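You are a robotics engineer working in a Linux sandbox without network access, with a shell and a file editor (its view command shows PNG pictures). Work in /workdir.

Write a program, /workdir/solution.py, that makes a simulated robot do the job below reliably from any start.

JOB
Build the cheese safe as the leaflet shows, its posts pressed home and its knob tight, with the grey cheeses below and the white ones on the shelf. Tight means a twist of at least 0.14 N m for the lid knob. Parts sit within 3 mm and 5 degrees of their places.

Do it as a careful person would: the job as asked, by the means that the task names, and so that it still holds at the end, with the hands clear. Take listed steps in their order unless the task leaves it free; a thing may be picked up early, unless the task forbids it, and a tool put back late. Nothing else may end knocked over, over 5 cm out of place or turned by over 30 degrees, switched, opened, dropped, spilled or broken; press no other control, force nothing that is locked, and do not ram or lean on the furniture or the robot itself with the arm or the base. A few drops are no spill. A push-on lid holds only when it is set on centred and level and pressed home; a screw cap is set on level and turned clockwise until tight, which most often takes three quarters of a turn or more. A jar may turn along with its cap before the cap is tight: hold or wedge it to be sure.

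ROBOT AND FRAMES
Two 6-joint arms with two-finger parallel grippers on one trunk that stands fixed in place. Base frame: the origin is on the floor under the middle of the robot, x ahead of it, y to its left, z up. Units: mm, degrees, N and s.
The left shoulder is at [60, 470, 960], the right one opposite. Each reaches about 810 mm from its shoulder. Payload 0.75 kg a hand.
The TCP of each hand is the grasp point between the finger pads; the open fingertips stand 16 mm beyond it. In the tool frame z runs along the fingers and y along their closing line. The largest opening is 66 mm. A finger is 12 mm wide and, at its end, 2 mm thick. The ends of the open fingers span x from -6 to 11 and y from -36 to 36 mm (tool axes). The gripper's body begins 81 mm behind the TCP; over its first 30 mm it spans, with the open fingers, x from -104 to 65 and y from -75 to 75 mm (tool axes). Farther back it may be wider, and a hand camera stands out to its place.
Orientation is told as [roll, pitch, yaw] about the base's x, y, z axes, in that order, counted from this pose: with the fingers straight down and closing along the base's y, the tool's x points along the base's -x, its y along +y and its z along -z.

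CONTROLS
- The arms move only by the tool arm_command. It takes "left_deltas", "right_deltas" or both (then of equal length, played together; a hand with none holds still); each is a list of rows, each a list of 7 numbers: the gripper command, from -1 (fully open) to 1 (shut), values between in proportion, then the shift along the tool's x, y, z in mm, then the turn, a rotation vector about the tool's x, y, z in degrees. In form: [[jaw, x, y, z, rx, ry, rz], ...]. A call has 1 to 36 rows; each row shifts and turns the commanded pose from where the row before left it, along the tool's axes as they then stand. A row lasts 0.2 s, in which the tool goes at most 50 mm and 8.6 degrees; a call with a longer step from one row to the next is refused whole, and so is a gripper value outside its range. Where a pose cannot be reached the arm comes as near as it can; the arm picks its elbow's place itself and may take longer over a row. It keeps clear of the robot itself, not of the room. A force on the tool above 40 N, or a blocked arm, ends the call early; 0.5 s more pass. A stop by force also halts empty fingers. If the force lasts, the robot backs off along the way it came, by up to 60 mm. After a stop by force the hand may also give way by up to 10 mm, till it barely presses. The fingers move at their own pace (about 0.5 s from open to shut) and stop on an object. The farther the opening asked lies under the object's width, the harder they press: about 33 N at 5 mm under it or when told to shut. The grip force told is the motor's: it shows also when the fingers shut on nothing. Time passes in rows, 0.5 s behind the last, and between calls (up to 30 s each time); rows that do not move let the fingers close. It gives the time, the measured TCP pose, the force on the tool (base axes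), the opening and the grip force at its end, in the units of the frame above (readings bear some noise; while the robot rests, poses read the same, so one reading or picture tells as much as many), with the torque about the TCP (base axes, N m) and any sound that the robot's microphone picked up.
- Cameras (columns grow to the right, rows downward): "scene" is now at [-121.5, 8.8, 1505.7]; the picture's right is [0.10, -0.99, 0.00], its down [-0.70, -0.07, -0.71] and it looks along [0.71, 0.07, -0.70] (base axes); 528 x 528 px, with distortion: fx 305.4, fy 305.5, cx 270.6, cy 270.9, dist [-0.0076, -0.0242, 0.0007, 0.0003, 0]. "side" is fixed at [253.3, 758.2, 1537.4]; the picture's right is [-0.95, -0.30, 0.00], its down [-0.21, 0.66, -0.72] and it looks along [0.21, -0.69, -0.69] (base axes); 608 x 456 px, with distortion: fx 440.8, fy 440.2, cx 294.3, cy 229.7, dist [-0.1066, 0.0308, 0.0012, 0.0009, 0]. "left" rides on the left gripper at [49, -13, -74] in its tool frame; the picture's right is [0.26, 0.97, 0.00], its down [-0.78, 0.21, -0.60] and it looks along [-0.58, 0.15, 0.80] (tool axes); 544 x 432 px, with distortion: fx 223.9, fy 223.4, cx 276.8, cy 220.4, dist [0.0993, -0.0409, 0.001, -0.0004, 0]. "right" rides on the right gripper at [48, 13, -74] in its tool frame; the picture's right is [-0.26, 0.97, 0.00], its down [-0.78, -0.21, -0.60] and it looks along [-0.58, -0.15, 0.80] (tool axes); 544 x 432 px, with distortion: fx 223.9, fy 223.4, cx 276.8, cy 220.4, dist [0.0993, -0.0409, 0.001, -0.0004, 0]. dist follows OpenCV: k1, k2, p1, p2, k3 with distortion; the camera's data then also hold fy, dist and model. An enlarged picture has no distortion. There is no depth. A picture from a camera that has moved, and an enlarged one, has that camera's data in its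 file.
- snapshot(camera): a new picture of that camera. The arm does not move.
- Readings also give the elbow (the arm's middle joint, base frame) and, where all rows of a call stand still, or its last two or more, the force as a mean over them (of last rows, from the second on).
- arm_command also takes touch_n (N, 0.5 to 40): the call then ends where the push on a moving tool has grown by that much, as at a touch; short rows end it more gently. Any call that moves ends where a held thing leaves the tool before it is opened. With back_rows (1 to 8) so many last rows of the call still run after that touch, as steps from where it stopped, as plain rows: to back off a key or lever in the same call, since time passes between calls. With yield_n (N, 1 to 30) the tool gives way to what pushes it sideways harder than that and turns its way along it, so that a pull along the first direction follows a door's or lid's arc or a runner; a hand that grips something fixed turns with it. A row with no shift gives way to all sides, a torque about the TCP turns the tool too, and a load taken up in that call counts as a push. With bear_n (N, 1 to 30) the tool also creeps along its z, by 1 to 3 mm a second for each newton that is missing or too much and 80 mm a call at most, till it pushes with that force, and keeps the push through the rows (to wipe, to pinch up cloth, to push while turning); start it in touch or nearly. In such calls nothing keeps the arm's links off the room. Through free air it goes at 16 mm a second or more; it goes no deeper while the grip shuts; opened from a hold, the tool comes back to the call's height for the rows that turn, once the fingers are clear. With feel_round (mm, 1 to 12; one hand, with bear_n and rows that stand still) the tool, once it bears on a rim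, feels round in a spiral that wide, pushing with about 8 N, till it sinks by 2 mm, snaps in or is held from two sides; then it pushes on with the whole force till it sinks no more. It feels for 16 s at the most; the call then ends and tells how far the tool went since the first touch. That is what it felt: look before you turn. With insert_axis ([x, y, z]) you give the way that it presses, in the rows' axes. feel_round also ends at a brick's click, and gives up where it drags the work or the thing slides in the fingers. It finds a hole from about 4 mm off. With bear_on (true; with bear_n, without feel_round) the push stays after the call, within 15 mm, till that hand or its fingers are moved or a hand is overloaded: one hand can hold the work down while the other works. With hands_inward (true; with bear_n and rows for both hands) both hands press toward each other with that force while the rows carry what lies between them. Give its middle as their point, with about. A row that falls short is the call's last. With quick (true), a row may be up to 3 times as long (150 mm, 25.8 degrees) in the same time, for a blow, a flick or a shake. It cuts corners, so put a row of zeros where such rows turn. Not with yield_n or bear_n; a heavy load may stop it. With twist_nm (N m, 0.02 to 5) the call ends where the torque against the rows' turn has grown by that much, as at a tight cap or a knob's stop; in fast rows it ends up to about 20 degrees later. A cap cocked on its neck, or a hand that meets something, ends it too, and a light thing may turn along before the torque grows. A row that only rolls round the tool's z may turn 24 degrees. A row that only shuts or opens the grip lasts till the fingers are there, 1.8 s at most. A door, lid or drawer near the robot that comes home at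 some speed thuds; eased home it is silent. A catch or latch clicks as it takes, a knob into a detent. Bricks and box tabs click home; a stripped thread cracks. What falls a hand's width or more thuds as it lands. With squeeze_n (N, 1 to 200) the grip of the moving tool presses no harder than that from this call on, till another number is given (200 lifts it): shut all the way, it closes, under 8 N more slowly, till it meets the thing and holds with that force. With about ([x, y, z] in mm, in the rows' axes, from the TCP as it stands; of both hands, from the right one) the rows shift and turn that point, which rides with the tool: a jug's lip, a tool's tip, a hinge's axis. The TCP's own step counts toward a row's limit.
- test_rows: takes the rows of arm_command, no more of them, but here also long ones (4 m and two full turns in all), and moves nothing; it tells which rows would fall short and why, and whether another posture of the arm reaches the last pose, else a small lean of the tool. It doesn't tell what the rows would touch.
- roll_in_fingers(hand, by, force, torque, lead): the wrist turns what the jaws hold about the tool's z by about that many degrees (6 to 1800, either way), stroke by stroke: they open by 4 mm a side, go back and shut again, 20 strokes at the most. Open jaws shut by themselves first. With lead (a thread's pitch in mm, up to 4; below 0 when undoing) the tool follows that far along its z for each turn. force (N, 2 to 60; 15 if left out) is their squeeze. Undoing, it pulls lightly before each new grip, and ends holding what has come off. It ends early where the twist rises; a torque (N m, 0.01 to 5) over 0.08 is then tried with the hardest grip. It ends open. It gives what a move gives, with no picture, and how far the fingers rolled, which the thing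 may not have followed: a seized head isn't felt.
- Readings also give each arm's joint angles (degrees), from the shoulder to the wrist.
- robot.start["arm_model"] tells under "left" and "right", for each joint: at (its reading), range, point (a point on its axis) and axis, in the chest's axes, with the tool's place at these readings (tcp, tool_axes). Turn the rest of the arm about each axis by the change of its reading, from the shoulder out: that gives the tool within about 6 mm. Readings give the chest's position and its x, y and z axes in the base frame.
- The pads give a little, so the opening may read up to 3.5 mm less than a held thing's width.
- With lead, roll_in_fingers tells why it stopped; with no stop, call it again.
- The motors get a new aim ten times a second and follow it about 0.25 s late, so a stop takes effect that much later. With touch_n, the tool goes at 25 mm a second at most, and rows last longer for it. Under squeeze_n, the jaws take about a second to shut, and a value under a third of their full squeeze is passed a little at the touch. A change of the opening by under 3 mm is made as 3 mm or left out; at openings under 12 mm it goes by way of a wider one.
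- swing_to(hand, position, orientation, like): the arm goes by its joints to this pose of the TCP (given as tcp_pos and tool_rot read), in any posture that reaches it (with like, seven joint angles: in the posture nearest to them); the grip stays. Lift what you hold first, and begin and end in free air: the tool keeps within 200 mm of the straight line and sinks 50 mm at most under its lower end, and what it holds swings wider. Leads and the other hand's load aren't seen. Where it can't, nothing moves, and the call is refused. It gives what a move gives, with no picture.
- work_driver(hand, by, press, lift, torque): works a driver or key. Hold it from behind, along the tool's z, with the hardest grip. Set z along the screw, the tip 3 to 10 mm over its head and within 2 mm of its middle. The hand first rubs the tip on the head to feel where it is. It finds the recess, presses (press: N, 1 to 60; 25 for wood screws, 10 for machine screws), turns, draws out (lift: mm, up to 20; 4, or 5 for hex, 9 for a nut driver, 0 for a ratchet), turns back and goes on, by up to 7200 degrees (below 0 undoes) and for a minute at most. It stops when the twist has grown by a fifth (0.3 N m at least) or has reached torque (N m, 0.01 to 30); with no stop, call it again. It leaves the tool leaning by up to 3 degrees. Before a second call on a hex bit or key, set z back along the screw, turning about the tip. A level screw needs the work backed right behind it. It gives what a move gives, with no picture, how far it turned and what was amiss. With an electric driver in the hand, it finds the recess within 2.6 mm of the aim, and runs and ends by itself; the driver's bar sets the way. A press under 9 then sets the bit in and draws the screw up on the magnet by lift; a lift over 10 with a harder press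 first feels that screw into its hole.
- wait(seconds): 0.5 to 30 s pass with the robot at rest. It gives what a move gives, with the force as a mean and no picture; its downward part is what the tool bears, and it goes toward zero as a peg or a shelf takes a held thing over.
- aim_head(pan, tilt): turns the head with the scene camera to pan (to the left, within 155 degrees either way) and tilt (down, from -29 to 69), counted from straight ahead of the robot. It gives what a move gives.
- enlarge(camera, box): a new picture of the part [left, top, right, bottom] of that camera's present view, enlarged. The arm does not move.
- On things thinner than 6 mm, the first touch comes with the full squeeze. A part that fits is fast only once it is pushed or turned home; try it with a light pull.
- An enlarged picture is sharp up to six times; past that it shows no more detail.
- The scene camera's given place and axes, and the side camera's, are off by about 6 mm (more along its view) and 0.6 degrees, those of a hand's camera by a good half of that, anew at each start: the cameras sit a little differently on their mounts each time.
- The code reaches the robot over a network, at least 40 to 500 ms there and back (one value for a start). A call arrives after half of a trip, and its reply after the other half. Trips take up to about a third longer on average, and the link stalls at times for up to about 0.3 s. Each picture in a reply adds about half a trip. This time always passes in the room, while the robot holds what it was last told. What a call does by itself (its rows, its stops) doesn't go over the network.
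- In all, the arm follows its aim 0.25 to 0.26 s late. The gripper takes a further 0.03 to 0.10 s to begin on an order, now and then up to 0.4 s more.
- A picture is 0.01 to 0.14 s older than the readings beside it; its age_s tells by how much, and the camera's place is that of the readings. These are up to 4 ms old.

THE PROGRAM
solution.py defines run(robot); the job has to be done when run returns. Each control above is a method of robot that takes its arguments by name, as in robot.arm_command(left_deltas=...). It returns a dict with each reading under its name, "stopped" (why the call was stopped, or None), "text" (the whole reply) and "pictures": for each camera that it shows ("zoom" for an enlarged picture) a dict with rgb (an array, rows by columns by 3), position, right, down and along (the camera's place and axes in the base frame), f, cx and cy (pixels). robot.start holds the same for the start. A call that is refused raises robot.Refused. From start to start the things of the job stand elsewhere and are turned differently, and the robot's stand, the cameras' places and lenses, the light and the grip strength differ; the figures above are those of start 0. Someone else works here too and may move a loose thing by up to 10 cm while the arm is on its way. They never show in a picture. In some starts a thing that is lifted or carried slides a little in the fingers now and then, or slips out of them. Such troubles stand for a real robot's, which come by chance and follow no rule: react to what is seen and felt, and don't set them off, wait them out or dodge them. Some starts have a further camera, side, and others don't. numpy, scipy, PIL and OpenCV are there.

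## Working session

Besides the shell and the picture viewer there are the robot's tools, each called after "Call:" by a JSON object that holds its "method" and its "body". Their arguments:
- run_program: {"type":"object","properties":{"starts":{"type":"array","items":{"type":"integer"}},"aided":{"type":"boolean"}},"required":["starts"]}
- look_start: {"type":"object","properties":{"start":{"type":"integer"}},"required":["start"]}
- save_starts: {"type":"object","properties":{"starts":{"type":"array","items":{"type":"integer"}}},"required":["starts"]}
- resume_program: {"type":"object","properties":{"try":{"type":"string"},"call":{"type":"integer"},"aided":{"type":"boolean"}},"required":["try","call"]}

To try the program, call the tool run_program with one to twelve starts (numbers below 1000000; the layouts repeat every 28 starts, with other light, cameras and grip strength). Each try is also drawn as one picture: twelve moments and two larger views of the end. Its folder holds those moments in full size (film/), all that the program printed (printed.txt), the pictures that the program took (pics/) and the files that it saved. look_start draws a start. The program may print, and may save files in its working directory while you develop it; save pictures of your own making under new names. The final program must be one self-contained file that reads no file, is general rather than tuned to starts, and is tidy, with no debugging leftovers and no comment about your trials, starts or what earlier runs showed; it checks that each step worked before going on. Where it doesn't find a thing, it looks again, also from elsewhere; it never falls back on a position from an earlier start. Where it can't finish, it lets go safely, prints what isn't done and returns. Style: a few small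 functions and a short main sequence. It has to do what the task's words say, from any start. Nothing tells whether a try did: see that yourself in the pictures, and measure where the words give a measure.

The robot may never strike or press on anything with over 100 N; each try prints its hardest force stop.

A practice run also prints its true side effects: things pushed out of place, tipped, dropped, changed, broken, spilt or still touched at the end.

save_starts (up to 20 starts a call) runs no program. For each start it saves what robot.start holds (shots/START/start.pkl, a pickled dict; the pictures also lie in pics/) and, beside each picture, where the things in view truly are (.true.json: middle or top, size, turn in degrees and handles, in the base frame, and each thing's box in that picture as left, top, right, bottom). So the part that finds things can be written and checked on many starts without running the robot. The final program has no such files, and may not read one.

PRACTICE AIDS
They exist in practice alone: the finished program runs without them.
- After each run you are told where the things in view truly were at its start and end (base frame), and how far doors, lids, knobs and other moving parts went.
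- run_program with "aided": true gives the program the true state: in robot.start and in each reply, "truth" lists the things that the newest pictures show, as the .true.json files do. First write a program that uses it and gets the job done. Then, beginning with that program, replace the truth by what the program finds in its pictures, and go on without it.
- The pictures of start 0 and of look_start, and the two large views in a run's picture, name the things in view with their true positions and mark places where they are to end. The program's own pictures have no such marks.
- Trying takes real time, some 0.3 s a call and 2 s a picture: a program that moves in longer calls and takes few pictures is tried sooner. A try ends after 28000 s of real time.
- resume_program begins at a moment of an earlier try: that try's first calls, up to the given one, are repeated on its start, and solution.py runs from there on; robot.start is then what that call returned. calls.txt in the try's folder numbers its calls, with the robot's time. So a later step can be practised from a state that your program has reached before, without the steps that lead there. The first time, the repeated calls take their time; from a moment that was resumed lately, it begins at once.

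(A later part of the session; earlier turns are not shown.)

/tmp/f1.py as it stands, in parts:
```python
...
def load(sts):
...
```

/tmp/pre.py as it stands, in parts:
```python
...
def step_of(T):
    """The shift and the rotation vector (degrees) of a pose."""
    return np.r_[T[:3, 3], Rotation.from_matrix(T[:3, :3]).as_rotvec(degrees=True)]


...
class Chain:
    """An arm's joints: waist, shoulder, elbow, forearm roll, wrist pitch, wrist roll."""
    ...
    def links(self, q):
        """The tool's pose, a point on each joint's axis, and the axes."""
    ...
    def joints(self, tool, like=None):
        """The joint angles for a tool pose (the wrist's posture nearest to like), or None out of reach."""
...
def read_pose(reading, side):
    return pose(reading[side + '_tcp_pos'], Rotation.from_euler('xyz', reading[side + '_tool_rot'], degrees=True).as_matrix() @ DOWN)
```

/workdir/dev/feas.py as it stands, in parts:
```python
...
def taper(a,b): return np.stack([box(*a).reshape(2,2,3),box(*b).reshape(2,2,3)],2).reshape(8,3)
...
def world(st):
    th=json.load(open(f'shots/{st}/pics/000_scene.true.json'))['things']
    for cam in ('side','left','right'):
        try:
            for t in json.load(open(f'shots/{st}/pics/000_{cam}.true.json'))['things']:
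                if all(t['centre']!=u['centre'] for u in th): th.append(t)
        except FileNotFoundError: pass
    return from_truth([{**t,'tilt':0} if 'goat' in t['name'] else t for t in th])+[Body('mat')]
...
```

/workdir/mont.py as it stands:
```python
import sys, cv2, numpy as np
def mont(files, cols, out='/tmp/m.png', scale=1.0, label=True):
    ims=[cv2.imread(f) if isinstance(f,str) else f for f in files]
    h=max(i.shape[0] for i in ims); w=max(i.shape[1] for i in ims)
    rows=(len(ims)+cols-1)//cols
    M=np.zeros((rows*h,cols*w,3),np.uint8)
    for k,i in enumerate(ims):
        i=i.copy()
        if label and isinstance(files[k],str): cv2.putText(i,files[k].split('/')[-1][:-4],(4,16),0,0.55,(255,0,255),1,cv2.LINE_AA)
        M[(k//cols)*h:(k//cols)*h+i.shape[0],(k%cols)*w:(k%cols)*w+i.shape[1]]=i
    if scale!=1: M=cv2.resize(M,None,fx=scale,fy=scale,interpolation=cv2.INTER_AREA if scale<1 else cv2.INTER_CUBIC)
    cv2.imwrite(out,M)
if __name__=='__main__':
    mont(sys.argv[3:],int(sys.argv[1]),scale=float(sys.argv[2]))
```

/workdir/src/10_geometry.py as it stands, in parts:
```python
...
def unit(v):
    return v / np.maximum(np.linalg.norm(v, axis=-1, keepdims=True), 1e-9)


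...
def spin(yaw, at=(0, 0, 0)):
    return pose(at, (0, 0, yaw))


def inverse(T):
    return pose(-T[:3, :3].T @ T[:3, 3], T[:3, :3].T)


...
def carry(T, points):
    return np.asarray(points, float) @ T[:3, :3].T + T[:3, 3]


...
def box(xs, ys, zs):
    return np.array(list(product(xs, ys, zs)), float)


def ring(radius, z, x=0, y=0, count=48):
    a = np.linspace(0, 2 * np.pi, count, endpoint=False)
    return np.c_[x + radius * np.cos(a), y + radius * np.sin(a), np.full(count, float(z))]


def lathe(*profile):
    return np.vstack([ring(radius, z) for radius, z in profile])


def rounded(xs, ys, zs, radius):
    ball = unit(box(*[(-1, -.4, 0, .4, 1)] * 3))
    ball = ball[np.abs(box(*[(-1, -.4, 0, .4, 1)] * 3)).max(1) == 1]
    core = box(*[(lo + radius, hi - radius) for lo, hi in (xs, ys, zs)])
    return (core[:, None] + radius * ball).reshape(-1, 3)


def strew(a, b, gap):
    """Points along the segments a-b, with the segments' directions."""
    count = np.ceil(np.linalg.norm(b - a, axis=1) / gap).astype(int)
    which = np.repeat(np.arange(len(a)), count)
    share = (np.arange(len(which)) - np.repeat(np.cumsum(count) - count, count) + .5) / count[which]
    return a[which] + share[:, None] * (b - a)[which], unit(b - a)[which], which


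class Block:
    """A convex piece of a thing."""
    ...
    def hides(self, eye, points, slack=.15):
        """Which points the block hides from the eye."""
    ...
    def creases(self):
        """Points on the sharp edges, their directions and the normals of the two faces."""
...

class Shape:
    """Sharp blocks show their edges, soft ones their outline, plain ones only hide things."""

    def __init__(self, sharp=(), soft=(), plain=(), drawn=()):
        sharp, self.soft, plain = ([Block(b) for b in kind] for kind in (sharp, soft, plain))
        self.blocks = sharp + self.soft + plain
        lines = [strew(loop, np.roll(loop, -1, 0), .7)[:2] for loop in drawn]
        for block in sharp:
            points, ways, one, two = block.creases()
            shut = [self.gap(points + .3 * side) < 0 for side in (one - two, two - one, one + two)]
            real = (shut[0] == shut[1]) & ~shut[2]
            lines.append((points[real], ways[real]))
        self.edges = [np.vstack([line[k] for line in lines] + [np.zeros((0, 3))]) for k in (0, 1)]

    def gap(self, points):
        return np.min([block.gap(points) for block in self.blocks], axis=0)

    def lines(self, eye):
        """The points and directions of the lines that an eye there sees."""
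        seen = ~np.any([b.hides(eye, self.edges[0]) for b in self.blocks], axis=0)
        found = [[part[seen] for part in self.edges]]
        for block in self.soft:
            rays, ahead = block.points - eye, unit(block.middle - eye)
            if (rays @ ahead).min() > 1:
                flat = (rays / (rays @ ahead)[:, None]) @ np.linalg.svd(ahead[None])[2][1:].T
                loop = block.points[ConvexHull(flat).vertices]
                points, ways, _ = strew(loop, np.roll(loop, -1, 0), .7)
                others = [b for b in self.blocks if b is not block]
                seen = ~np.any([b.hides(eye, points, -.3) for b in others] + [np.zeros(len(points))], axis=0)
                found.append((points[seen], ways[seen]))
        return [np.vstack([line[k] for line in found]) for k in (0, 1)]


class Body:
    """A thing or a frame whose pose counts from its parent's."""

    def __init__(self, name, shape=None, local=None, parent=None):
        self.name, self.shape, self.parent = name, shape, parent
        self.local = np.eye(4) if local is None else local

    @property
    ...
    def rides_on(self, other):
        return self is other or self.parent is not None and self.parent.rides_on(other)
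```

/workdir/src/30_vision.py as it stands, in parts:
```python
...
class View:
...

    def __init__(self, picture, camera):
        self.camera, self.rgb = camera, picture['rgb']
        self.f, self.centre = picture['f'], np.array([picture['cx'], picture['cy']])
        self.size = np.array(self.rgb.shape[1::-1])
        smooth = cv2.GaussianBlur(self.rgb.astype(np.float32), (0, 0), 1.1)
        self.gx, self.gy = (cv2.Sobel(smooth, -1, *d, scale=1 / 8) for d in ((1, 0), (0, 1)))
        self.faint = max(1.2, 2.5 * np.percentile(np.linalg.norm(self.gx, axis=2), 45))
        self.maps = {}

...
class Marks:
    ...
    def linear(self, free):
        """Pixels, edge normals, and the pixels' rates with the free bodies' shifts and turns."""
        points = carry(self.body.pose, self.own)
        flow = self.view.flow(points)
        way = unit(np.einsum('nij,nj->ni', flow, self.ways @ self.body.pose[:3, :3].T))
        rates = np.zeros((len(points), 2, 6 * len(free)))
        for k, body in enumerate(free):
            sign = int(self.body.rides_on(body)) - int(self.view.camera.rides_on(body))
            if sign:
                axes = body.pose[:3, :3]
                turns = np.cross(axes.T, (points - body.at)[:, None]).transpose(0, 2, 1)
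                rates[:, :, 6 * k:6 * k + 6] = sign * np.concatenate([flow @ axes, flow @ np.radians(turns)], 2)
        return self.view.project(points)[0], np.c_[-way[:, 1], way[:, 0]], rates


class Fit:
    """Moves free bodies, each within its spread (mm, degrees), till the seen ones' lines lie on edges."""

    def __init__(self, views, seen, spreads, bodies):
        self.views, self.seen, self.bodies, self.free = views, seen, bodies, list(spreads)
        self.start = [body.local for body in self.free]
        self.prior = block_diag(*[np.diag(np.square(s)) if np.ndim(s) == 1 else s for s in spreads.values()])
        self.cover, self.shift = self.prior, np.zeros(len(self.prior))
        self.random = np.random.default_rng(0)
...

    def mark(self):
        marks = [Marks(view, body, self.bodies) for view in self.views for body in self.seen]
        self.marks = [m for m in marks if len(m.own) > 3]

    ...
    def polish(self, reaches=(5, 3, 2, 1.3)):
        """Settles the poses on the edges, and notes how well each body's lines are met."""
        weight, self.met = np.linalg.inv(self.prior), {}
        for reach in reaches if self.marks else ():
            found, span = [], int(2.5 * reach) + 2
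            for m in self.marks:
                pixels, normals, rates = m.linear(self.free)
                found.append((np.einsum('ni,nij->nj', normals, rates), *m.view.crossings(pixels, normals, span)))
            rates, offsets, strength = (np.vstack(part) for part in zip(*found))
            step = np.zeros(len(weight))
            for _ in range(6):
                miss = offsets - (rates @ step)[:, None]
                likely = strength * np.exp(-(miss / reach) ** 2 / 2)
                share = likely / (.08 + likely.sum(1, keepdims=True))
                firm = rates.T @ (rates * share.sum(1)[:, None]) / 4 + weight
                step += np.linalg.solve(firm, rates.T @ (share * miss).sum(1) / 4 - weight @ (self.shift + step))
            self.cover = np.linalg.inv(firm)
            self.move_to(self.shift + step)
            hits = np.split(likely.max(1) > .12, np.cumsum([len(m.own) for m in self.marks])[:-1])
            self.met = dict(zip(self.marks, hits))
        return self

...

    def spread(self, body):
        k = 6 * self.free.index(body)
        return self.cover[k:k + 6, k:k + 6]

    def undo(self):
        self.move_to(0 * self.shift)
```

View /tmp/m.png

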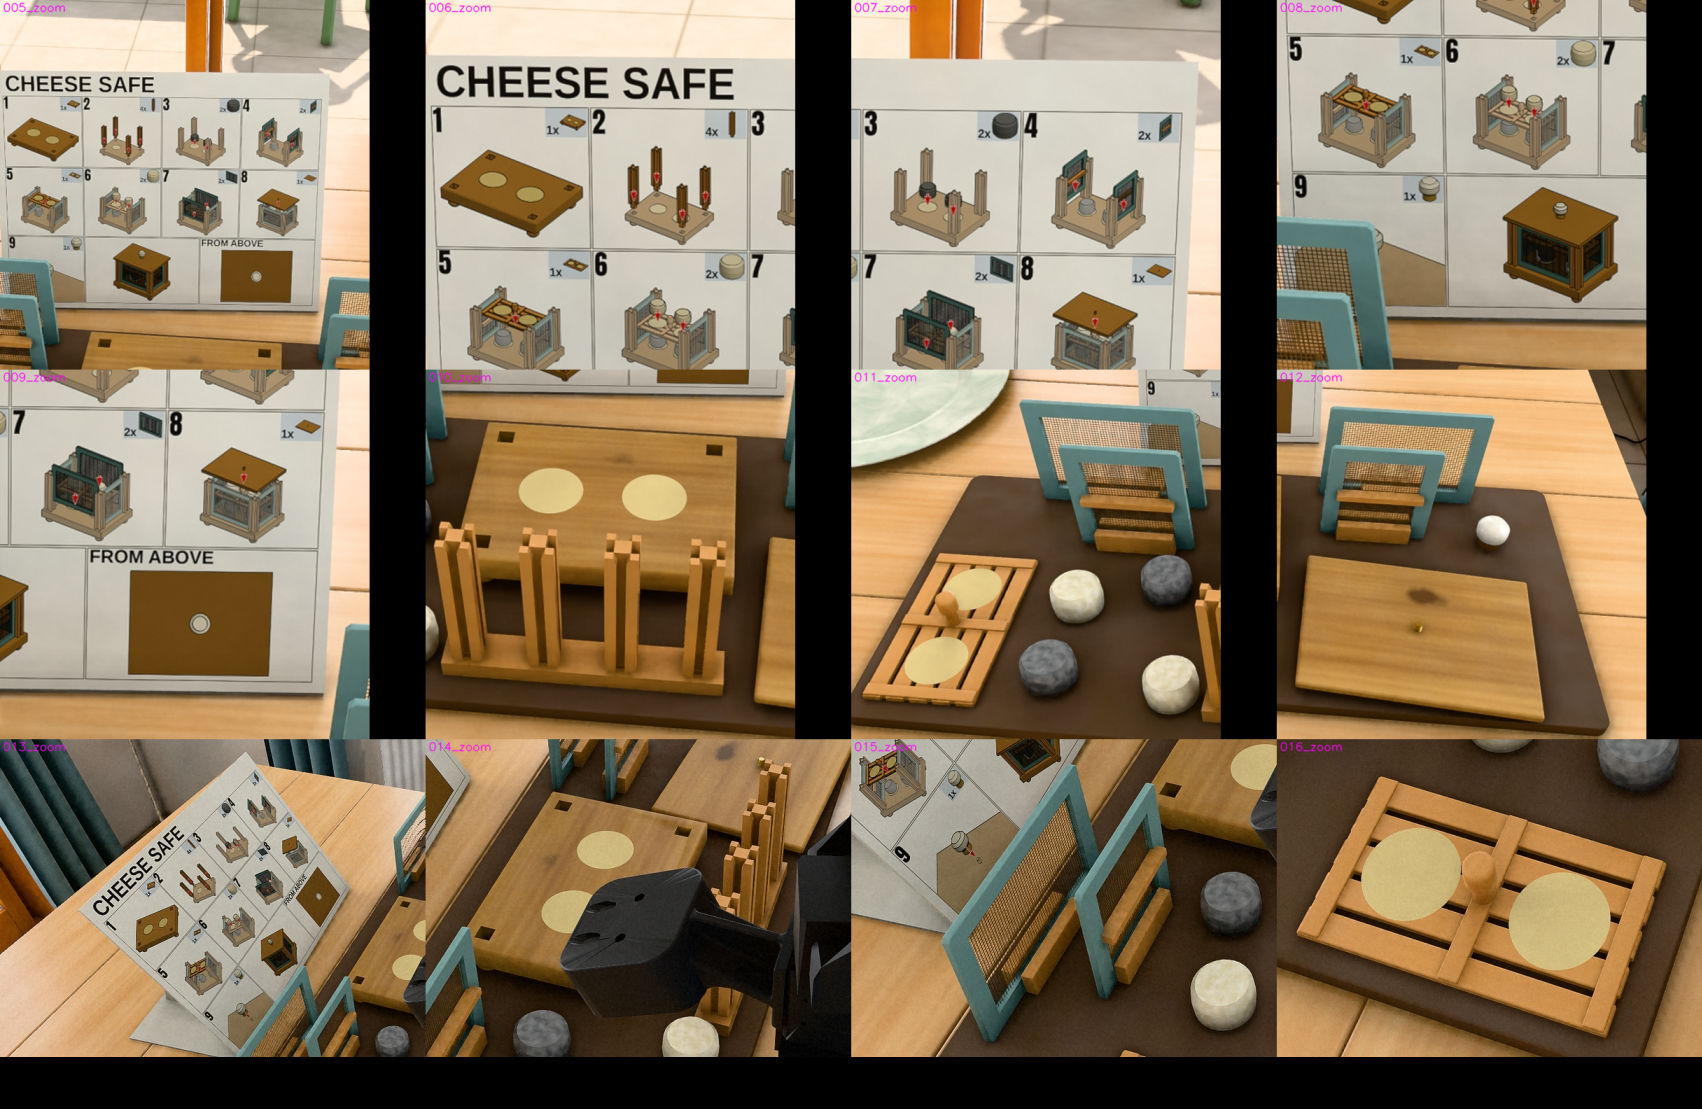

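```bash
cd /workdir; python3 mont.py 3 1 runs/008_start1/pics/0{11,17,25,37,53,64}_zoom.png; sed -n 1,200p runs/008_start1/solution.py | tail -60; cat /tmp/a2.py | head -30
```

```text
        s.last=r; s.p=np.array(r[s.side+'_tcp_pos']); s.R=rot(r[s.side+'_tool_rot']); s.q=r[s.side+'_joint angles']; s.F=np.array(r[s.side+'_ft_force'])
    def show(s,tag=''):
        r=s.last
        print(tag,s.side,'t',r['clock'],'p',s.p,'err',s.p-s.cp,np.degrees(Rot.from_matrix(s.R@s.cR.T).as_rotvec()),'q',s.q,'F',s.F,'T',r[s.side+'_torque'],'op',r[s.side+'_opening'],r[s.side+'_grasp_force'],r['stopped'])
    def swing(s,p,R):
        s.upd(s.r.swing_to(hand=s.side,position=list(map(float,p)),orientation=list(map(float,rpy(R))))); s.cp,s.cR=np.array(p,float),R; s.show('swing')
    def go(s,p,R=None,step=30,jaw=None,still=1,**kw):
        if jaw is not None: s.jaw=jaw
        p=np.array(p,float); R=s.cR if R is None else R
        rv=Rot.from_matrix(s.cR.T@R).as_rotvec()
        n=max(1,int(np.ceil(max(np.linalg.norm(p-s.cp)/step,np.degrees(np.linalg.norm(rv))/7))))
        rows=[];Rc=s.cR
        for i in range(n):
            rows.append([s.jaw,*map(float,Rc.T@(p-s.cp)/n),*map(float,np.degrees(rv)/n)]); Rc=Rc@Rot.from_rotvec(rv/n).as_matrix()
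        rows+=[[s.jaw,0,0,0,0,0,0]]*still
        s.upd(s.r.arm_command(**{s.side+'_deltas':rows},**kw)); s.cp,s.cR=p,R; s.show('go')
        return s.last
def zoom_at(robot,cam,pic,P,mag):
    d=np.array(P)-pic['position']; u=pic['cx']+pic['f']*(d@pic['right'])/(d@pic['along']); v=pic['cy']+pic['f']*(d@pic['down'])/(d@pic['along'])
    h,w=pic['rgb'].shape[:2]; a,b=w/mag/2,h/mag/2
    u=np.clip(u,a,w-a);v=np.clip(v,b,h-b)
    return robot.enlarge(camera=cam,box=[float(u-a),float(v-b),float(u+a),float(v+b)])['pictures']['zoom']
import json
def wrist_ok(side,p,R):
    w=np.array(p)-200*R[:,2]-[60,470 if side=='left' else -470,960]
    return 330<np.linalg.norm(w)<585
def run(robot):
    L=Arm(robot,'left');R=Arm(robot,'right')
    base=[t for t in robot.start['truth'] if t['name']=='cheese safe base'][0]['centre']
    log=[]
    rng=np.random.default_rng(int(abs(robot.start['left_tcp_pos'][0]*10)))
    def rec(A,pic=None):
        r={k:v for k,v in A.last.items() if k not in('text','pictures')}
        log.append(dict(side=A.side,cp=A.cp.copy(),cR=A.cR.copy(),r=r,pic=pic))
    def zoom(cam,box): 
        p=robot.enlarge(camera=cam,box=box)['pictures']['zoom']; p['rgb']=cv2.imencode('.jpg',p['rgb'][...,::-1],[1,96])[1]; return p
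    for A,sg in ((L,1),(R,-1)): A.go([300,sg*400,1150],tool(0,0))
    for A,sg in ((L,1),(R,-1)):
        A.go([420,sg*330,1100],tool(-sg*20,20))
        for k in range(14):
            while True:
                p=np.array([rng.uniform(430,600),base[1]+sg*rng.uniform(-60,250),rng.uniform(1010,1060)])
                az0=np.degrees(np.arctan2(p[1]-sg*470,p[0]-60))
                tilt=rng.uniform(5,45) if k<7 else rng.uniform(20,60)
                Rr=tool(az0+rng.uniform(-40,40),tilt,rng.uniform(-30,30) if k<7 else 0)
                if k>=7: Rr=tool(az0+sg*rng.uniform(10,45),tilt,180)
                if k>=7 and p[2]-(90*np.sin(np.radians(tilt))-81*np.cos(np.radians(tilt)))<985: continue
                if wrist_ok(A.side,p,Rr): break
            if k==7:
                A.go([420,sg*330,1120],tool(-sg*20,20)); A.swing([420,sg*330,1120],tool(0,30,180))
            A.go(p,Rr,jaw=[-1,-.5,.3,.7][k%4],still=3)
            pics=[zoom(A.side,[0,0,544,432])]
            if k<4: pics.append(zoom(A.side,[150,100,410,306]))
            rec(A,pics)
            if k%2==0:
                for j in range(4):
                    A.go(A.cp+rng.normal(size=3)*5,Rot.from_rotvec(rng.normal(size=3)*1.5,degrees=True).as_matrix()@A.cR,still=2)
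                    rec(A,[zoom(A.side,[0,0,544,432])] if j%2 else None)
        A.go([420,sg*330,1120],tool(0,30,180)); A.go([300,sg*420,1150],tool(0,30,180))
    pickle.dump(dict(log=log,start={k:v for k,v in robot.start.items() if k!='pictures'}),open('log.pkl','wb'))
exec(open('/workdir/dev/world.py').read())
def torques(ch,q,load=0):
    T,pts,ax=ch.links(q)
    ms=[(0.8,(pts[1]+pts[2])/2,2),(0.9,(pts[2]+pts[3])/2,4),(0.9,pts[3]+100*T[:3,2]-5*T[:3,0],6),(load,T[:3,3],6)]
    tau=np.zeros(6)
    for m,c,n in ms:
        tau[:n]+=(np.cross(c-pts,[0,0,-9.81*m])*ax).sum(1)[:n]/1000
    return tau
def design(ch,q):
    T=ch.tool(q);J=ch.rates(q);R=T[:3,:3]
    Jt=np.vstack([R.T@J[:3],R.T@J[3:]])
    tau=torques(ch,q)
    lev=T[:3,3]-ch.shoulder
    Bm=np.zeros((6,6));Bm[:3,:3]=R.T;Bm[3:,3:]=R.T;Wm=Bm.copy()
    Bm[:3,3:]=R.T@np.radians(np.cross(np.eye(3),lev)).T
    return dict(mount=np.eye(6),off=Jt,flex=Jt*tau,sign=Jt*np.tanh(tau/.05),base=Bm,world=Wm,gain=Jt*(q-[35,25,65,0,65,-60])/57,
      sin=Jt*np.sin(np.radians(q)),cos=Jt*np.cos(np.radians(q)))
SIG=dict(mount=[4,4,6,.5,.5,.5],off=[3]*6,flex=[.2,.2,.2,2,2,2],sign=[1]*6,base=[5,5,5,2,2,2],world=[10,10,10,3,3,3],gain=[1]*6,sin=[2]*6,cos=[2]*6)
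if __name__=='__main__':
 for keys in (['mount','off'],['mount','world'],['mount','base'],['mount','off','world'],['mount','off','gain'],['mount','off','flex','sign'],['mount','off','sin','cos'],['mount','off','flex','sign','world','base']):
  print(keys); allr=[]
  for st in (0,1,2,3,6,22):
    O=pickle.load(open(f'/tmp/cam{st}.pkl','rb'))
    for side,y in (('left',470),('right',-470)):
        ch=Chain((60,y,960)); o=[x for x in O if x['side']==side and x['count'][1]>.6 and x['count'][0]>250]
        A=[np.hstack([design(ch,x['q'])[k] for k in keys]) for x in o]
        W=[np.linalg.inv(x['cover']+np.diag([.3,.3,.3,.05,.05,.05])**2) for x in o]
        w=np.ones(len(o))
        for it in range(5):
            H=np.diag(1/np.concatenate([SIG[k] for k in keys])**2.);g=0
```

View /tmp/m.png

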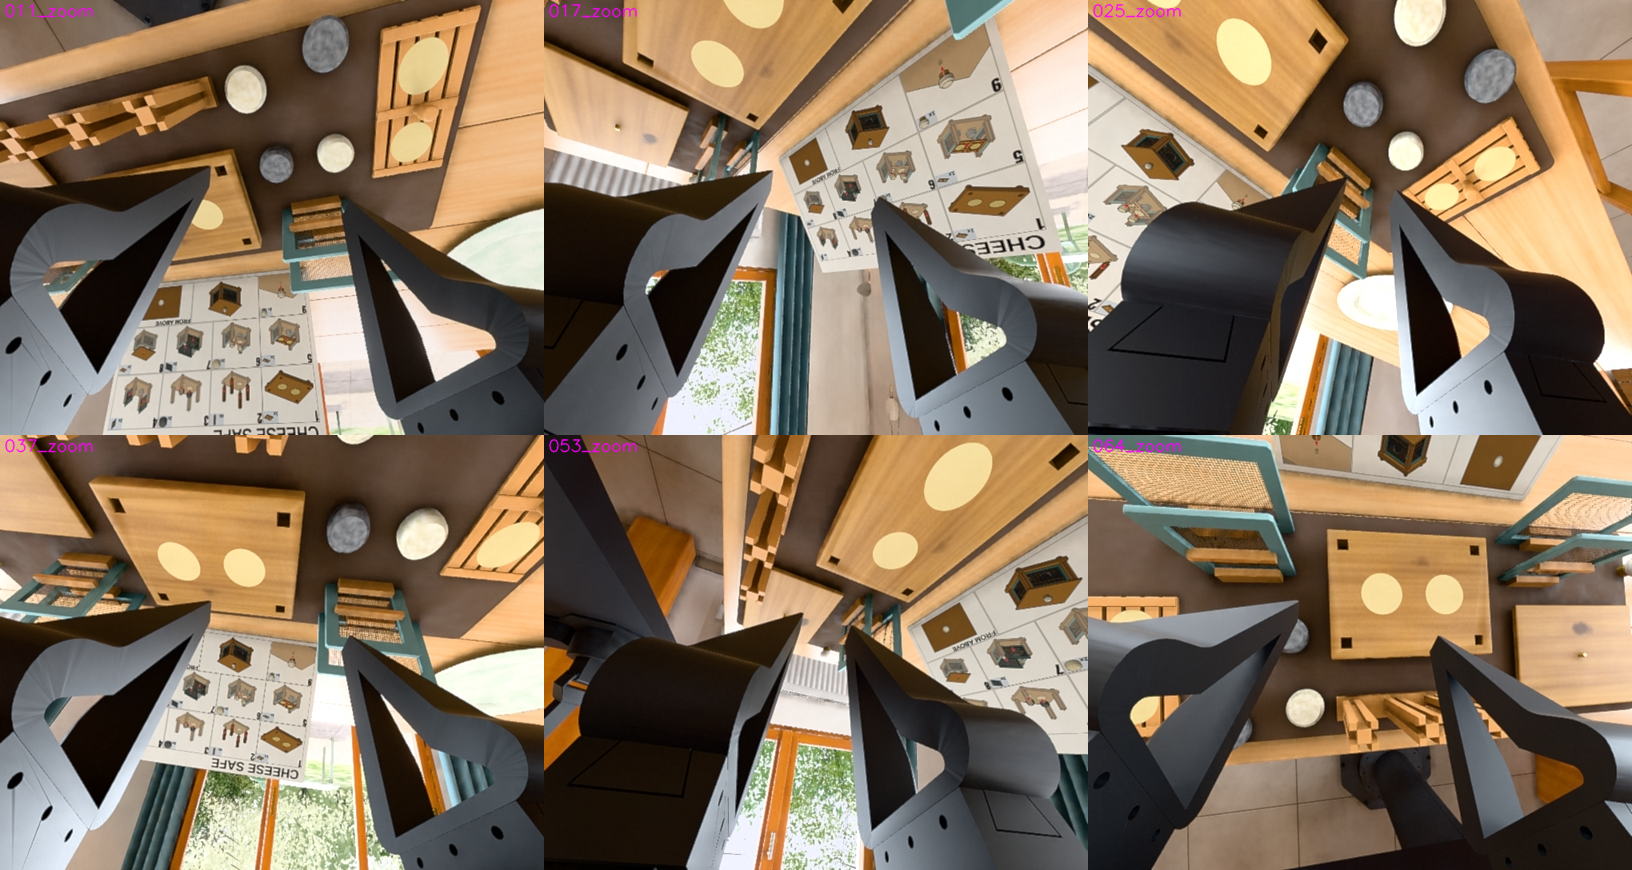

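```bash
cd /workdir; ls -t /tmp/*.py /tmp/*.pkl | head -40 | tr '\n' ' '; grep -l "15.7\|finger" /tmp/*.py | tr '\n' ' '; f=$(ls -t $(grep -l "finger" /tmp/*.py) | head -1); echo $f; cat $f | head -50
```

```text
/tmp/b2.py /tmp/t2.py /tmp/t1.py /tmp/p2.py /tmp/p1.py /tmp/g1.py /tmp/b1.py /tmp/pre.py /tmp/f2.py /tmp/f1.py /tmp/cam22.pkl /tmp/cam2.pkl /tmp/cam1.pkl /tmp/cam6.pkl /tmp/cam0.pkl /tmp/cam3.pkl /tmp/a4.py /tmp/a1.py /tmp/a3.py /tmp/a2.py /tmp/t.py /tmp/b.py /tmp/a.py /tmp/a1.py /tmp/p1.py /tmp/t1.py /tmp/t1.py
exec(open('dev/world.py').read())
th=json.load(open('shots/0/pics/000_scene.true.json'))['things']
B=from_truth(th);by=lambda *n:[b for b in B if b.name in n]
groups=[range(6,14),range(16,21),range(24,27),range(31,34),range(37,41)]
views=[];cams=[]
for gi,g in enumerate(groups):
    P=[loadpic('runs/006_start0/pics/%03d_zoom.png'%i) for i in g]
    T=campose(P[0]);root=Body('root',None,T);vs=[View(p,Body('c',None,inverse(T)@campose(p),root)) for p in P]
    occ=[]
    if gi:
        M=pose((48.6,-12.74,-74.5+6.6),(-31.17,-23.99,72.42));occ=[Body('f',crude_fingers(66),inverse(M),root)]
    cams.append((root,vs,occ));views+=vs
good=by('base','post','long','shelf','stand')
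for root,vs,occ in cams:
    f=Fit(vs,good,{root:[8,8,10,1.5,1.5,1.5]},B+occ).search().polish();print(f.count(),f.shift)
def settle():
    for root,vs,occ in cams: Fit(vs,good,{root:[8,8,10,1.5,1.5,1.5]},B+occ).polish((2,1.3,1))
    for b in by('end','long','grey','white','knob','lid','shelf'):
        Fit(views[:8] if b.name=='lid' else views,[b],{b:[1,1,.2,.2,1.5 if b.name in('end','long') else .2,1]},B).polish((3,2,1.3))
pickle.dump(0,open('/tmp/x','wb'))
jobs=dict(a=[(base_shape,'base',['hx','hy','hole','disc','dy','r','thick']),(post_shape,'post',['w','slot','mouth','taper','core','ctop']),(rack_shape,'rack',['half','gap','out','high']),(stand_shape,'stand',['hx','hy','high']),(lid_shape,'lid',['top','bottom','r','sr']),(knob_shape,'knob',['rb','zb','r0','z0','z1','z2','r3'])],
 b=[(end_shape,'end',['bar','rail','cut','ledge','lz','lt','ld','t']),(long_shape,'long',['bar','rail','cut','t']),(shelf_shape,'shelf',['hl','hw','slat','pitch','t','bt','bw','bx','disc','dx','pr','pr0','pz1']),(cheese_shape,'cheese',['r0','r1','z1','r2','z2'])])[sys.argv[1]]
pars={n:defaults(fn) for fn,n,_ in jobs}
for span in (3,1):
    settle()
    for fn,n,keys in jobs:
        bs=by(n) if n!='cheese' else by('grey','white')
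        vs=views[:8] if n=='lid' else views
        vs=[v for v in vs if any(len(Marks(v,b,B).own)>10 for b in bs)]
        tune(fn,pars[n],keys,vs,bs,B,span=span*(1.5 if n=='end' else 1),n=7)
for b in by('end','long'): print(b.name,step_of(b.pose))
```

```bash
cd /workdir; mkdir -p old; cp src/20_shapes.py old/20_shapes_param.py; cp -r dev old/dev1; cp -r src old/src1
cat > src/00_head.py <<'EOF'
"""Builds the cheese safe: posts, grey cheeses, end panels, shelf, white cheeses, long panels, lid, knob.

Every part is a known shape. The shapes are fitted to the edges in the cameras' pictures, which gives the
parts' poses and the hands' true poses. Grips and ways are chosen by reach and clearance, and the joints'
sag and friction are learnt as the arms move. Units: mm, degrees, N.
"""
from itertools import product

import cv2
import numpy as np
from scipy.spatial import ConvexHull
from scipy.spatial.transform import Rotation


class Trouble(Exception):
    """A step did not work."""

EOF
python3 - <<'EOF'
s=open('/workdir/src/10_geometry.py').read()
i=s.index('class Shape:')
s=s[:i]+'''class Shape:
    """Sharp blocks show their edges, soft ones their outline, plain ones only hide things.

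    The solids (ranges in x, y and z, and a radius for the upright edges) are the room that it takes.
    """

    def __init__(self, sharp=(), soft=(), plain=(), drawn=(), solids=()):
        sharp, self.soft, plain = ([Block(b) for b in kind] for kind in (sharp, soft, plain))
        self.blocks, self.solids = sharp + self.soft + plain, solids
        self.points = np.vstack([block.points for block in self.blocks])
        self.bounds = box(*zip(self.points.min(0), self.points.max(0)))
        lines = [strew(loop, np.roll(loop, -1, 0), .7)[:2] for loop in drawn]
        for block in sharp:
            points, ways, one, two = block.creases()
            shut = [self.gap(points + .3 * side) < 0 for side in (one - two, two - one, one + two)]
            real = (shut[0] == shut[1]) & ~shut[2]
            lines.append((points[real], ways[real]))
        self.edges = [np.vstack([line[k] for line in lines] + [np.zeros((0, 3))]) for k in (0, 1)]

    def gap(self, points):
        return np.min([block.gap(points) for block in self.blocks], axis=0)

    def lines(self, eye):
        """The points and directions of the lines that an eye there sees."""
        seen = ~np.any([b.hides(eye, self.edges[0]) for b in self.blocks], axis=0)
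        found = [[part[seen] for part in self.edges]]
        for block in self.soft:
            rays, ahead = block.points - eye, unit(block.middle - eye)
            if (rays @ ahead).min() > 1:
                flat = (rays / (rays @ ahead)[:, None]) @ np.linalg.svd(ahead[None])[2][1:].T
                loop = block.points[ConvexHull(flat).vertices]
                points, ways, _ = strew(loop, np.roll(loop, -1, 0), .7)
                others = [b for b in self.blocks if b is not block]
                seen = ~np.any([b.hides(eye, points, -.3) for b in others] + [np.zeros(len(points))], axis=0)
                found.append((points[seen], ways[seen]))
        return [np.vstack([line[k] for line in found]) for k in (0, 1)]


class Body:
    """A thing or a frame whose pose counts from its parent's."""

    def __init__(self, name, shape=None, local=np.eye(4), parent=None):
        self.name, self.shape, self.local, self.parent = name, shape, local, parent

    @property
    def pose(self):
        return self.local if self.parent is None else self.parent.pose @ self.local

    @property
    def at(self):
        return self.pose[:3, 3]

    def line(self):
        """The body and all that it rides on."""
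        return [self] + (self.parent.line() if self.parent else [])

    def put(self, T, parent):
        self.local, self.parent = inverse(parent.pose) @ T, parent

    def rates(self):
        """Its shift and turn, in its own axes, for a step in each of its six unknowns."""
        return np.eye(6)

    def nudge(self, step):
        self.local = self.local @ pose(step[:3], step[3:])

'''
s=s.replace('''def strew(a, b, gap):''','''def taper(one, two):
    """The corners of a block between two rectangles, each given by its ranges in x and y and its z."""
    return np.stack([box(xs, ys, [z]) for xs, ys, z in (one, two)], 1).reshape(8, 3)


def skin(corners, gap=11):
    """Points spread over the faces of a block with eight corners."""
    corners = corners.reshape(2, 2, 2, 3)
    counts = [int(np.linalg.norm(np.diff(corners, axis=k), axis=-1).max() / gap) + 2 for k in range(3)]
    share = box(*[np.linspace(0, 1, count) for count in counts])
    share = share[(share % 1 == 0).any(1)]
    return np.einsum('ni,nj,nk,ijkd->nd', *np.stack([1 - share.T, share.T], 2), corners)


def strew(a, b, gap):''')
open('/workdir/src/10_geometry.py','w').write(s)
EOF
cat > src/20_shapes.py <<'EOF'
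# ---------------------------------------------------------------- the kit and the gripper

HIGH, TENON, POST_X, POST_Y, DISC_Y = 128, 18, 65, 95, 45
BASE_HIGH, LEDGE_HIGH, SHELF_THICK, LID_UNDER, LID_TOP = 42, 64, 4.6, 6, 16
CORNERS = box((POST_X, -POST_X), (POST_Y, -POST_Y), [0])


def base_shape():
    holes = [corner + 7.3 * np.array([[1, 1, 0], [-1, 1, 0], [-1, -1, 0], [1, -1, 0]]) for corner in CORNERS]
    return Shape(soft=[rounded((-85, 85), (-115, 115), (-25, 0), 3)],
                 drawn=holes + [ring(28, 0, y=y) for y in (-DISC_Y, DISC_Y)],
                 solids=[((-85, 85), (-115, 115), (-BASE_HIGH, 0), 0)])


def post_shape():
    horn = np.vstack([box((3.5, 12), (3.5, 12), (0, HIGH - 6)), box((6, 12), (6, 12), [HIGH])])
    middle = [box((-6, 6), (-6, 6), (0, HIGH - .2)), box((-7, 7), (-7, 7), (-TENON, 0))]
    return Shape(sharp=[carry(spin(yaw), horn) for yaw in (0, 90, 180, 270)] + middle,
                 solids=[((-12, 12), (-12, 12), (0, HIGH), 0), ((-7, 7), (-7, 7), (-TENON, 0), 0)])


def panel_shape(half, *ledges):
    inner = half - 17
    stile = np.vstack([box((-3, 3), (inner, half - 3), (0, HIGH)), box((-3, 3), (inner, half), (3, HIGH - 3))])
    rails = [box((-3, 3), (-inner, inner), zs) for zs in ((0, 17), (HIGH - 17, HIGH))]
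    return Shape(sharp=[stile, stile * (1, -1, 1)] + rails + [box(*ledge) for ledge in ledges],
                 plain=[box((-.3, .3), (-inner, inner), (17, HIGH - 17))],
                 solids=[(*ranges, 0) for ranges in (((-3, 3), (-half, half), (0, HIGH)), *ledges)])


def shelf_shape():
    slats = [box((-90.5, 90.5), (y - 8.2, y + 8.2), (0, 4)) for y in range(-42, 43, 21)]
    battens = [box((x - 6, x + 6), (-50.5, 50.5), (4, 7)) for x in (-84, 0, 84)]
    return Shape(sharp=slats + battens, soft=[lathe((6, 7), (6, 23)), lathe((6, 22), (9, 26), (9, 38), (6, 42))],
                 plain=[lathe((28, 4), (28, SHELF_THICK)) + (x, 0, 0) for x in (-DISC_Y, DISC_Y)],
                 drawn=[ring(28, SHELF_THICK, x=x) for x in (-DISC_Y, DISC_Y)],
                 solids=[((-90.5, 90.5), (-50.5, 50.5), (0, 6), 0), ((-9, 9), (-9, 9), (0, 42), 9)])


def lid_shape():
    return Shape(soft=[rounded((-85, 85), (-115, 115), (LID_UNDER, LID_TOP), 2), lathe((4, LID_TOP), (4, 25), (3, 26))],
                 solids=[((-85, 85), (-115, 115), (LID_UNDER, LID_TOP), 0)])


def round_shape(*profiles):
    radius, high = np.vstack(profiles).max(0)
    return Shape(soft=[lathe(*profile) for profile in profiles],
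                 solids=[((-radius, radius), (-radius, radius), (0, high), radius)])


def holder_shape(*ranges):
    return Shape(plain=[box(*ranges)], solids=[(*ranges, 0)])


CHEESE = round_shape([(20.3, 0), (23, 3), (24.5, 12), (24.5, 20), (23, 29), (20.3, 32)])
SHAPES = {
    'base': base_shape(), 'post': post_shape(), 'shelf': shelf_shape(), 'lid': lid_shape(),
    'end panel': panel_shape(58, ((-12, -3), (-45, 45), (LEDGE_HIGH - 10, LEDGE_HIGH))), 'long panel': panel_shape(88),
    'grey cheese': CHEESE, 'white cheese': CHEESE,
    'knob': round_shape([(10, 0), (10, 11)], [(12.3, 14.3), (17, 19.7), (17, 29.7), (12, 36)]),
    'rack': holder_shape((-11, 11), (-40, 40), (0, 21)), 'stand': holder_shape((-16, 16), (-110, 110), (0, 15)),
    'table': holder_shape((300, 1200), (-1000, 1000), (-60, 0))}

WIDEST, TIP = 66, 15.7
FINGER = [taper(((-2, 8.1), (0, 1.5), TIP), ((-20.4, 18), (5.25, 23.9), -35)),
          taper(((-20.4, 18), (5.25, 23.9), -35), ((-28, 30), (6, 29), -56)), box((-26, 28), (6, 24), (-81, -56))]
PALM = [box((-28, 28), (-75, 75), (-104, -80)), box((-58, 28), (-21, 21), (-136, -104)),
        taper(((-104, -60), (-31, 31), -96), ((-100, -56), (-31, 31), -132))]
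FINGER_SKIN = np.vstack([skin(block, 10) for block in FINGER])
PALM_SKIN = np.vstack([skin(block, 14) for block in PALM + [box((44, 66), (-23, 23), (-95, -72))]])


def finger_shape(side):
    blocks = [block * (1, side, 1) for block in FINGER]
    return Shape(soft=blocks[:1], plain=blocks[1:])

EOF
python3 - <<'EOF'
s=open('/workdir/src/30_vision.py').read()
s=s.replace('''    def __init__(self, picture, camera):
        self.camera, self.rgb = camera, picture['rgb']''','''    def __init__(self, picture, camera):
        self.camera, self.rgb = camera, picture['rgb']''')
s=s.replace("sign = int(self.body.rides_on(body)) - int(self.view.camera.rides_on(body))","sign = (body in self.body.line()) - (body in self.view.camera.line())")
a=s.index('class Fit:'); b=s.index('    def mark(self):')
s=s[:a]+'''class Belief:
    """The joint uncertainty of all poses: what a picture tells of some bodies corrects the others too."""

    def __init__(self):
        self.bodies, self.cover = [], np.zeros((0, 0))

    def rows(self, body):
        if body not in self.bodies:
            self.bodies.append(body)
            self.cover = np.pad(self.cover, (0, 6))
        return 6 * self.bodies.index(body) + np.arange(6)

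    def doubt(self, body, spread, keep=1.):
        """Keeps that share of the body's error, and adds a new one."""
        rows = self.rows(body)
        self.cover[rows] *= keep
        self.cover[:, rows] *= keep
        self.cover[rows, rows] += np.square(spread)

    def rates(self, bodies):
        out = np.zeros((6 * len(bodies), len(self.cover)))
        for k, body in enumerate(bodies):
            out[6 * k:6 * k + 6, self.rows(body)] = body.rates()
        return out

    def learn(self, fit):
        gain = np.linalg.solve(fit.prior, self.rates(fit.free) @ self.cover).T
        steps = gain @ fit.shift
        fit.undo()
        for body, step in zip(self.bodies, steps.reshape(-1, 6)):
            body.nudge(step)
        self.cover = self.cover - gain @ (fit.prior - fit.cover) @ gain.T
        self.cover = (self.cover + self.cover.T) / 2


class Fit:
    """Moves bodies, as far as the belief allows, till the seen ones' lines lie on the views' edges."""

    def __init__(self, views, seen, bodies, belief):
        self.views, self.seen, self.bodies = views, seen, bodies
        self.mark()
        moving = {body for m in self.marks for body in set(m.body.line()) ^ set(m.view.camera.line())}
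        self.free = [body for body in belief.bodies if body in moving]
        self.start = [body.local for body in self.free]
        rates = belief.rates(self.free)
        self.prior = rates @ belief.cover @ rates.T + 1e-5 * np.eye(len(rates))
        self.cover, self.shift, self.met = self.prior, np.zeros(len(self.prior)), {}
        self.random = np.random.default_rng(0)

'''+s[b:]
s=s.replace("weight, self.met = np.linalg.inv(self.prior), {}","weight = np.linalg.inv(self.prior)")
a=s.index('    def spread(self, body):'); b=s.index('    def undo(self):')
s=s[:a]+s[b:]
open('/workdir/src/30_vision.py','w').write(s)
EOF
cat > /tmp/sag.py <<'EOF'
import pickle
d=pickle.load(open('/workdir/runs/010_start1/log.pkl','rb'))
print(type(d),len(d)); x=d[0] if isinstance(d,list) else d; print({k:(v if k!='r' else list(v)) for k,v in x.items()} if isinstance(x,dict) else x)
d=pickle.load(open('/workdir/runs/008_start1/log.pkl','rb'))
print(d['start'].keys()); print(d['start']['arm_model']['left'].keys() if isinstance(d['start']['arm_model']['left'],dict) else ''); print(str(d['start']['arm_model']['left'])[:1200])
EOF
python3 /tmp/sag.py; tail -30 runs/010_start1/solution.py
```

```text
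<class 'list'> 272
{'side': 'left', 'tag': 'sync', 't': 0.8, 'q': array([33.26104717,  9.28815214, 86.91633343,  0.09626316, 85.40507608,
       33.14221312]), 'qr': array([33.3,  9.4, 86.7,  0.1, 85.5, 33.1]), 'qc': array([33.33036033,  9.06256317, 86.77515011,  0.10118625, 85.41120707,
       33.21540588]), 'F': [-0.3, 0.1, 1.5], 'M': [0.01, 0.06, 0.01], 'text': 'clock: 0.8\nleft_tcp_pos: [394.5, 250.2, 1014.3]\nleft_tool_rot: [0.8, 1.4, -0.1]\nleft_ft_force: [-0.3, 0.1, 1.5]\nleft_torque: [0.01, 0.06, 0.01]\nleft_opening: 66.1\nleft_grasp_force: 0.1\nleft_joint angles: [33.3, 9.4, 0.0, 86.7, 0.1, 85.5, 33.1]\nleft_elbow: [150.1, 411.2, 1245.9]\nright_tcp_pos: [345.9, -62.0, 1015.5]\nright_tool_rot: [-1.1, 0.8, 0.4]\nright_ft_force: [-1.0, -2.0, -1.5]\nright_torque: [0.0, -0.04, -0.01]\nright_opening: 66.1\nright_grasp_force: 0.0\nright_joint angles: [54.9, 30.7, 0.0, 54.1, 0.0, 96.6, 54.5]\nright_elbow: [177.1, -302.9, 1188.1]\nchest position: [-0.1, 0.1, 960.1]\nchest axes: [[1.0, 0.0, 0.0], [0.0, 1.0, 0.0], [0.0, 0.0, 1.0]]\nhead pan, tilt: [11.0, 40.6]'}
dict_keys(['stopped', 'text', 'clock', 'left_tcp_pos', 'left_tool_rot', 'left_ft_force', 'left_torque', 'left_opening', 'left_grasp_force', 'left_joint angles', 'left_elbow', 'right_tcp_pos', 'right_tool_rot', 'right_ft_force', 'right_torque', 'right_opening', 'right_grasp_force', 'right_joint angles', 'right_elbow', 'chest position', 'chest axes', 'head pan, tilt', 'truth', 'arm_model'])
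dict_keys(['at', 'range', 'point', 'axis', 'slides', 'tcp', 'tool_axes'])
{'at': [33.29, 9.12, 0.01, 86.7, 0.11, 85.48, 33.1], 'range': [[-175.0, 175.0], [-104.0, 70.0], [0.0, 0.0], [2.0, 178.0], [-175.0, 175.0], [-105.0, 126.0], [-175.0, 175.0]], 'point': [[60.0, 470.0, -48.0], [60.0, 470.0, 0.0], [60.0, 470.0, 0.0], [148.9, 411.6, 286.8], [315.2, 302.4, 266.5], [398.4, 247.8, 256.4], [396.3, 249.0, 151.7]], 'axis': [[0.0, 0.0, -1.0], [0.5488, 0.8359, 0.0], [0.0, 0.0, 0.0], [0.5488, 0.8359, 0.0], [-0.8316, 0.546, 0.1014], [0.5487, 0.836, -0.002], [0.0201, -0.0108, 0.9997]], 'slides': [False, False, False, False, False, False, False], 'tcp': [394.4, 250.0, 56.7], 'tool_axes': [[-0.9998, 0.0021, 0.0193], [0.0023, 0.9999, 0.0107], [-0.0193, 0.0108, -0.9998]]}
    def note(s,r,tag):
        T=read_pose(r,s.side); s.q=s.ch.joints(T,np.delete(r[s.side+'_joint angles'],2))
        s.log.append(dict(side=s.side,tag=tag,t=r['clock'],q=s.q,qr=np.delete(r[s.side+'_joint angles'],2),qc=s.ch.joints(s.cmd,s.q),F=r[s.side+'_ft_force'],M=r[s.side+'_torque'],text=r['text']))
    def swing(s,T,tag='swing'):
        r=s.r.swing_to(hand=s.side,position=T[:3,3].tolist(),orientation=Rotation.from_matrix(T[:3,:3]@DOWN).as_euler('xyz',degrees=True).tolist());s.cmd=T;s.note(r,tag)
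    def play(s,qs,tag,still=0):
        rows=[]
        for q in qs:
            T=s.ch.tool(q);d=step_of(inverse(s.cmd)@T);n=1+int(max(np.linalg.norm(d[:3])/45,np.linalg.norm(d[3:])/8));c=s.cmd
            for k in range(1,n+1):
                U=c@pose(d[:3]*k/n,d[3:]*k/n);rows.append([-1,*step_of(inverse(s.cmd)@U).tolist()]);s.cmd=U
        s.note(s.r.arm_command(**{s.side+'_deltas':rows+[[-1,0,0,0,0,0,0]]*still}),tag)
def run(robot):
    log=[]
    for side,sg in (('left',1),('right',-1)):
        a=A(robot,side,log); a.swing(a.cmd,'sync')
        for T in (pose((450,sg*400,1080),aim(0,10)),pose((620,sg*130,1050),aim(0,60,180))):
            a.swing(T); q0=a.ch.joints(T,a.q); x=0
            for goal,n in ((2,8),(-2,16),(2,16)):
                for v in np.linspace(x,goal,n+1)[1:]: a.play([q0+v],'sweep')
                x=goal
            for k in range(4): a.note(robot.wait(seconds=2),'wait')
            a.play([q0+1,q0],'mid')
            for k in range(3): a.note(robot.wait(seconds=2),'wait')
            for v in (-1,-2,0,2,0,-1.5,1.5): a.play([q0+v],'jump'); a.play([q0+v],'hold')
            for s0 in (1,-1):
                a.play([q0+s0*1.5,q0+s0*3],'far')
                a.play([q0+s0*amp*(-1)**k for k,amp in enumerate(np.linspace(1.3,.1,9)) for _ in range(2)]+[q0],'dither')
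        a.swing(pose((350,sg*420,1150),aim(0,30,180)))
    pickle.dump(log,open('log.pkl','wb'))
```

```bash
cd /workdir; cat > dev/world.py <<'EOF'
exec(open('/workdir/dev/vis.py').read())
def unjpg(p):
    p={k:(np.array(v,float) if isinstance(v,list) else v) for k,v in p.items()}; p['rgb']=cv2.imdecode(p['rgb'],1)[...,::-1].copy(); return p
EOF
cat > /tmp/sag.py <<'EOF'
exec(open('/workdir/dev/world.py').read())
def torques(ch,q):
    T,pts,ax=ch.links(q)
    ms=[(0.8,(pts[1]+pts[2])/2,2),(0.9,(pts[2]+pts[3])/2,4),(0.9,pts[3]+100*T[:3,2]-5*T[:3,0],6)]
    tau=np.zeros(6)
    for m,c,n in ms: tau[:n]+=(np.cross(c-pts,[0,0,-9.81*m])*ax).sum(1)[:n]/1000
    return tau
D=[]
for st in (0,1,2,3,6,22):
    L=pickle.load(open(f'/workdir/runs/008_start{st}/log.pkl','rb'))['log']
    for side,y in (('left',470),('right',-470)):
        ch=Chain((60,y,960));l=[x for x in L if x['side']==side];prev=None
        for x in l:
            q=ch.joints(read_pose(x['r'],side),np.delete(x['r'][side+'_joint angles'],2));C=pose(x['cp'],x['cR']);qc=ch.joints(C,q)
            if prev is not None and qc is not None:
                d=step_of(inverse(prev[1])@C);back=ch.joints(pose(.8*C[:3,3]+.2*prev[1][:3,3],(C@pose(turn=-.2*d[3:]))[:3,:3]),q)
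                if back is not None:
                    dq=qc-back;big=np.abs(d[:3]).max()>30
                    dirs=np.where(big&(np.abs(dq)>[1,2.5,1.5,1,.7,.7]),np.sign(dq),np.where((not big)&(np.abs(q-prev[0])>.4),np.sign(q-prev[0]),0))
                    D.append((st,side,qc-q,dirs,torques(ch,q)))
            prev=(q,C)
for j in range(6):
    d=[x for x in D if x[3][j] and abs(x[2][j])<3.5]
    A=np.array([[x[4][j],1,x[3][j],x[3][j]*abs(x[4][j])] for x in d]);y=np.array([x[2][j] for x in d]);w=np.ones(len(y))
    for it in range(8):
        c=np.linalg.solve(A.T@(A*w[:,None])+1e-3*np.eye(4),A.T@(w*y));r=y-A@c;w=1/(1+(r/.2)**2)
    print(j,len(d),np.round(c,3),'mad',round(np.median(abs(r))*1.48,3),'tau',A[:,0].min().round(2),A[:,0].max().round(2))
    out=[];rr=[]
    for k in sorted({x[:2] for x in d}):
        m=np.array([x[:2]==k for x in d]);B=A[m][:,1:3];e=np.linalg.lstsq(B*w[m,None],r[m]*w[m],rcond=None)[0];out.append(e);rr+=list(r[m]-B@e)
    print('   bias',np.array(out)[:,0],'\n   band',np.array(out)[:,1],round(np.median(np.abs(rr))*1.48,3))
EOF
python3 /tmp/sag.py
```

```text
0 268 [0.   0.05 0.18 0.  ] mad 0.137 tau 0.0 0.0
   bias [ 0.02  0.   -0.01 -0.   -0.03 -0.02 -0.02  0.01  0.02 -0.01  0.02 -0.04] 
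   band [-0.02  0.03  0.01 -0.    0.    0.05 -0.01 -0.03 -0.02 -0.03  0.   -0.03] 0.116
1 252 [-0.24  1.16  0.03  0.11] mad 0.481 tau 4.94 9.79
   bias [-0.03  0.02  0.08  0.08 -0.02  0.    0.05  0.06 -0.   -0.01  0.04 -0.03] 
   band [ 0.05  0.04 -0.07  0.11 -0.01  0.07 -0.02 -0.01  0.06  0.05  0.12 -0.01] 0.406
2 385 [ 0.31 -1.68 -2.87  0.76] mad 0.442 tau 3.99 4.6
   bias [ 0.   -0.04  0.01  0.    0.04 -0.02  0.02 -0.06  0.04 -0.01 -0.04 -0.  ] 
   band [-0.   -0.01  0.04 -0.02 -0.02  0.    0.01  0.02 -0.02  0.04  0.    0.01] 0.449
3 408 [ 0.3  -0.3   0.12  0.12] mad 0.277 tau -0.47 0.58
   bias [ 0.   -0.    0.05 -0.02  0.01 -0.    0.04 -0.01 -0.02 -0.01  0.    0.02] 
   band [-0.01  0.   -0.02  0.03  0.02 -0.    0.    0.01 -0.03 -0.   -0.    0.  ] 0.263
4 444 [-0.13 -0.08  0.13 -0.08] mad 0.258 tau -0.06 0.64
   bias [ 0.02  0.02 -0.    0.02 -0.03  0.03 -0.04  0.01  0.01 -0.    0.02 -0.06] 
   band [ 0.01 -0.02  0.01 -0.01  0.02 -0.   -0.02  0.    0.   -0.02 -0.02  0.03] 0.248
5 430 [-1.07  0.05  0.29 -0.49] mad 0.285 tau -0.01 0.02
   bias [ 0.02 -0.04  0.01  0.01  0.01 -0.   -0.02  0.02  0.01  0.01 -0.03 -0.02] 
   band [-0.01 -0.01  0.01 -0.02  0.01  0.02 -0.   -0.01  0.01  0.01 -0.    0.  ] 0.272
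```

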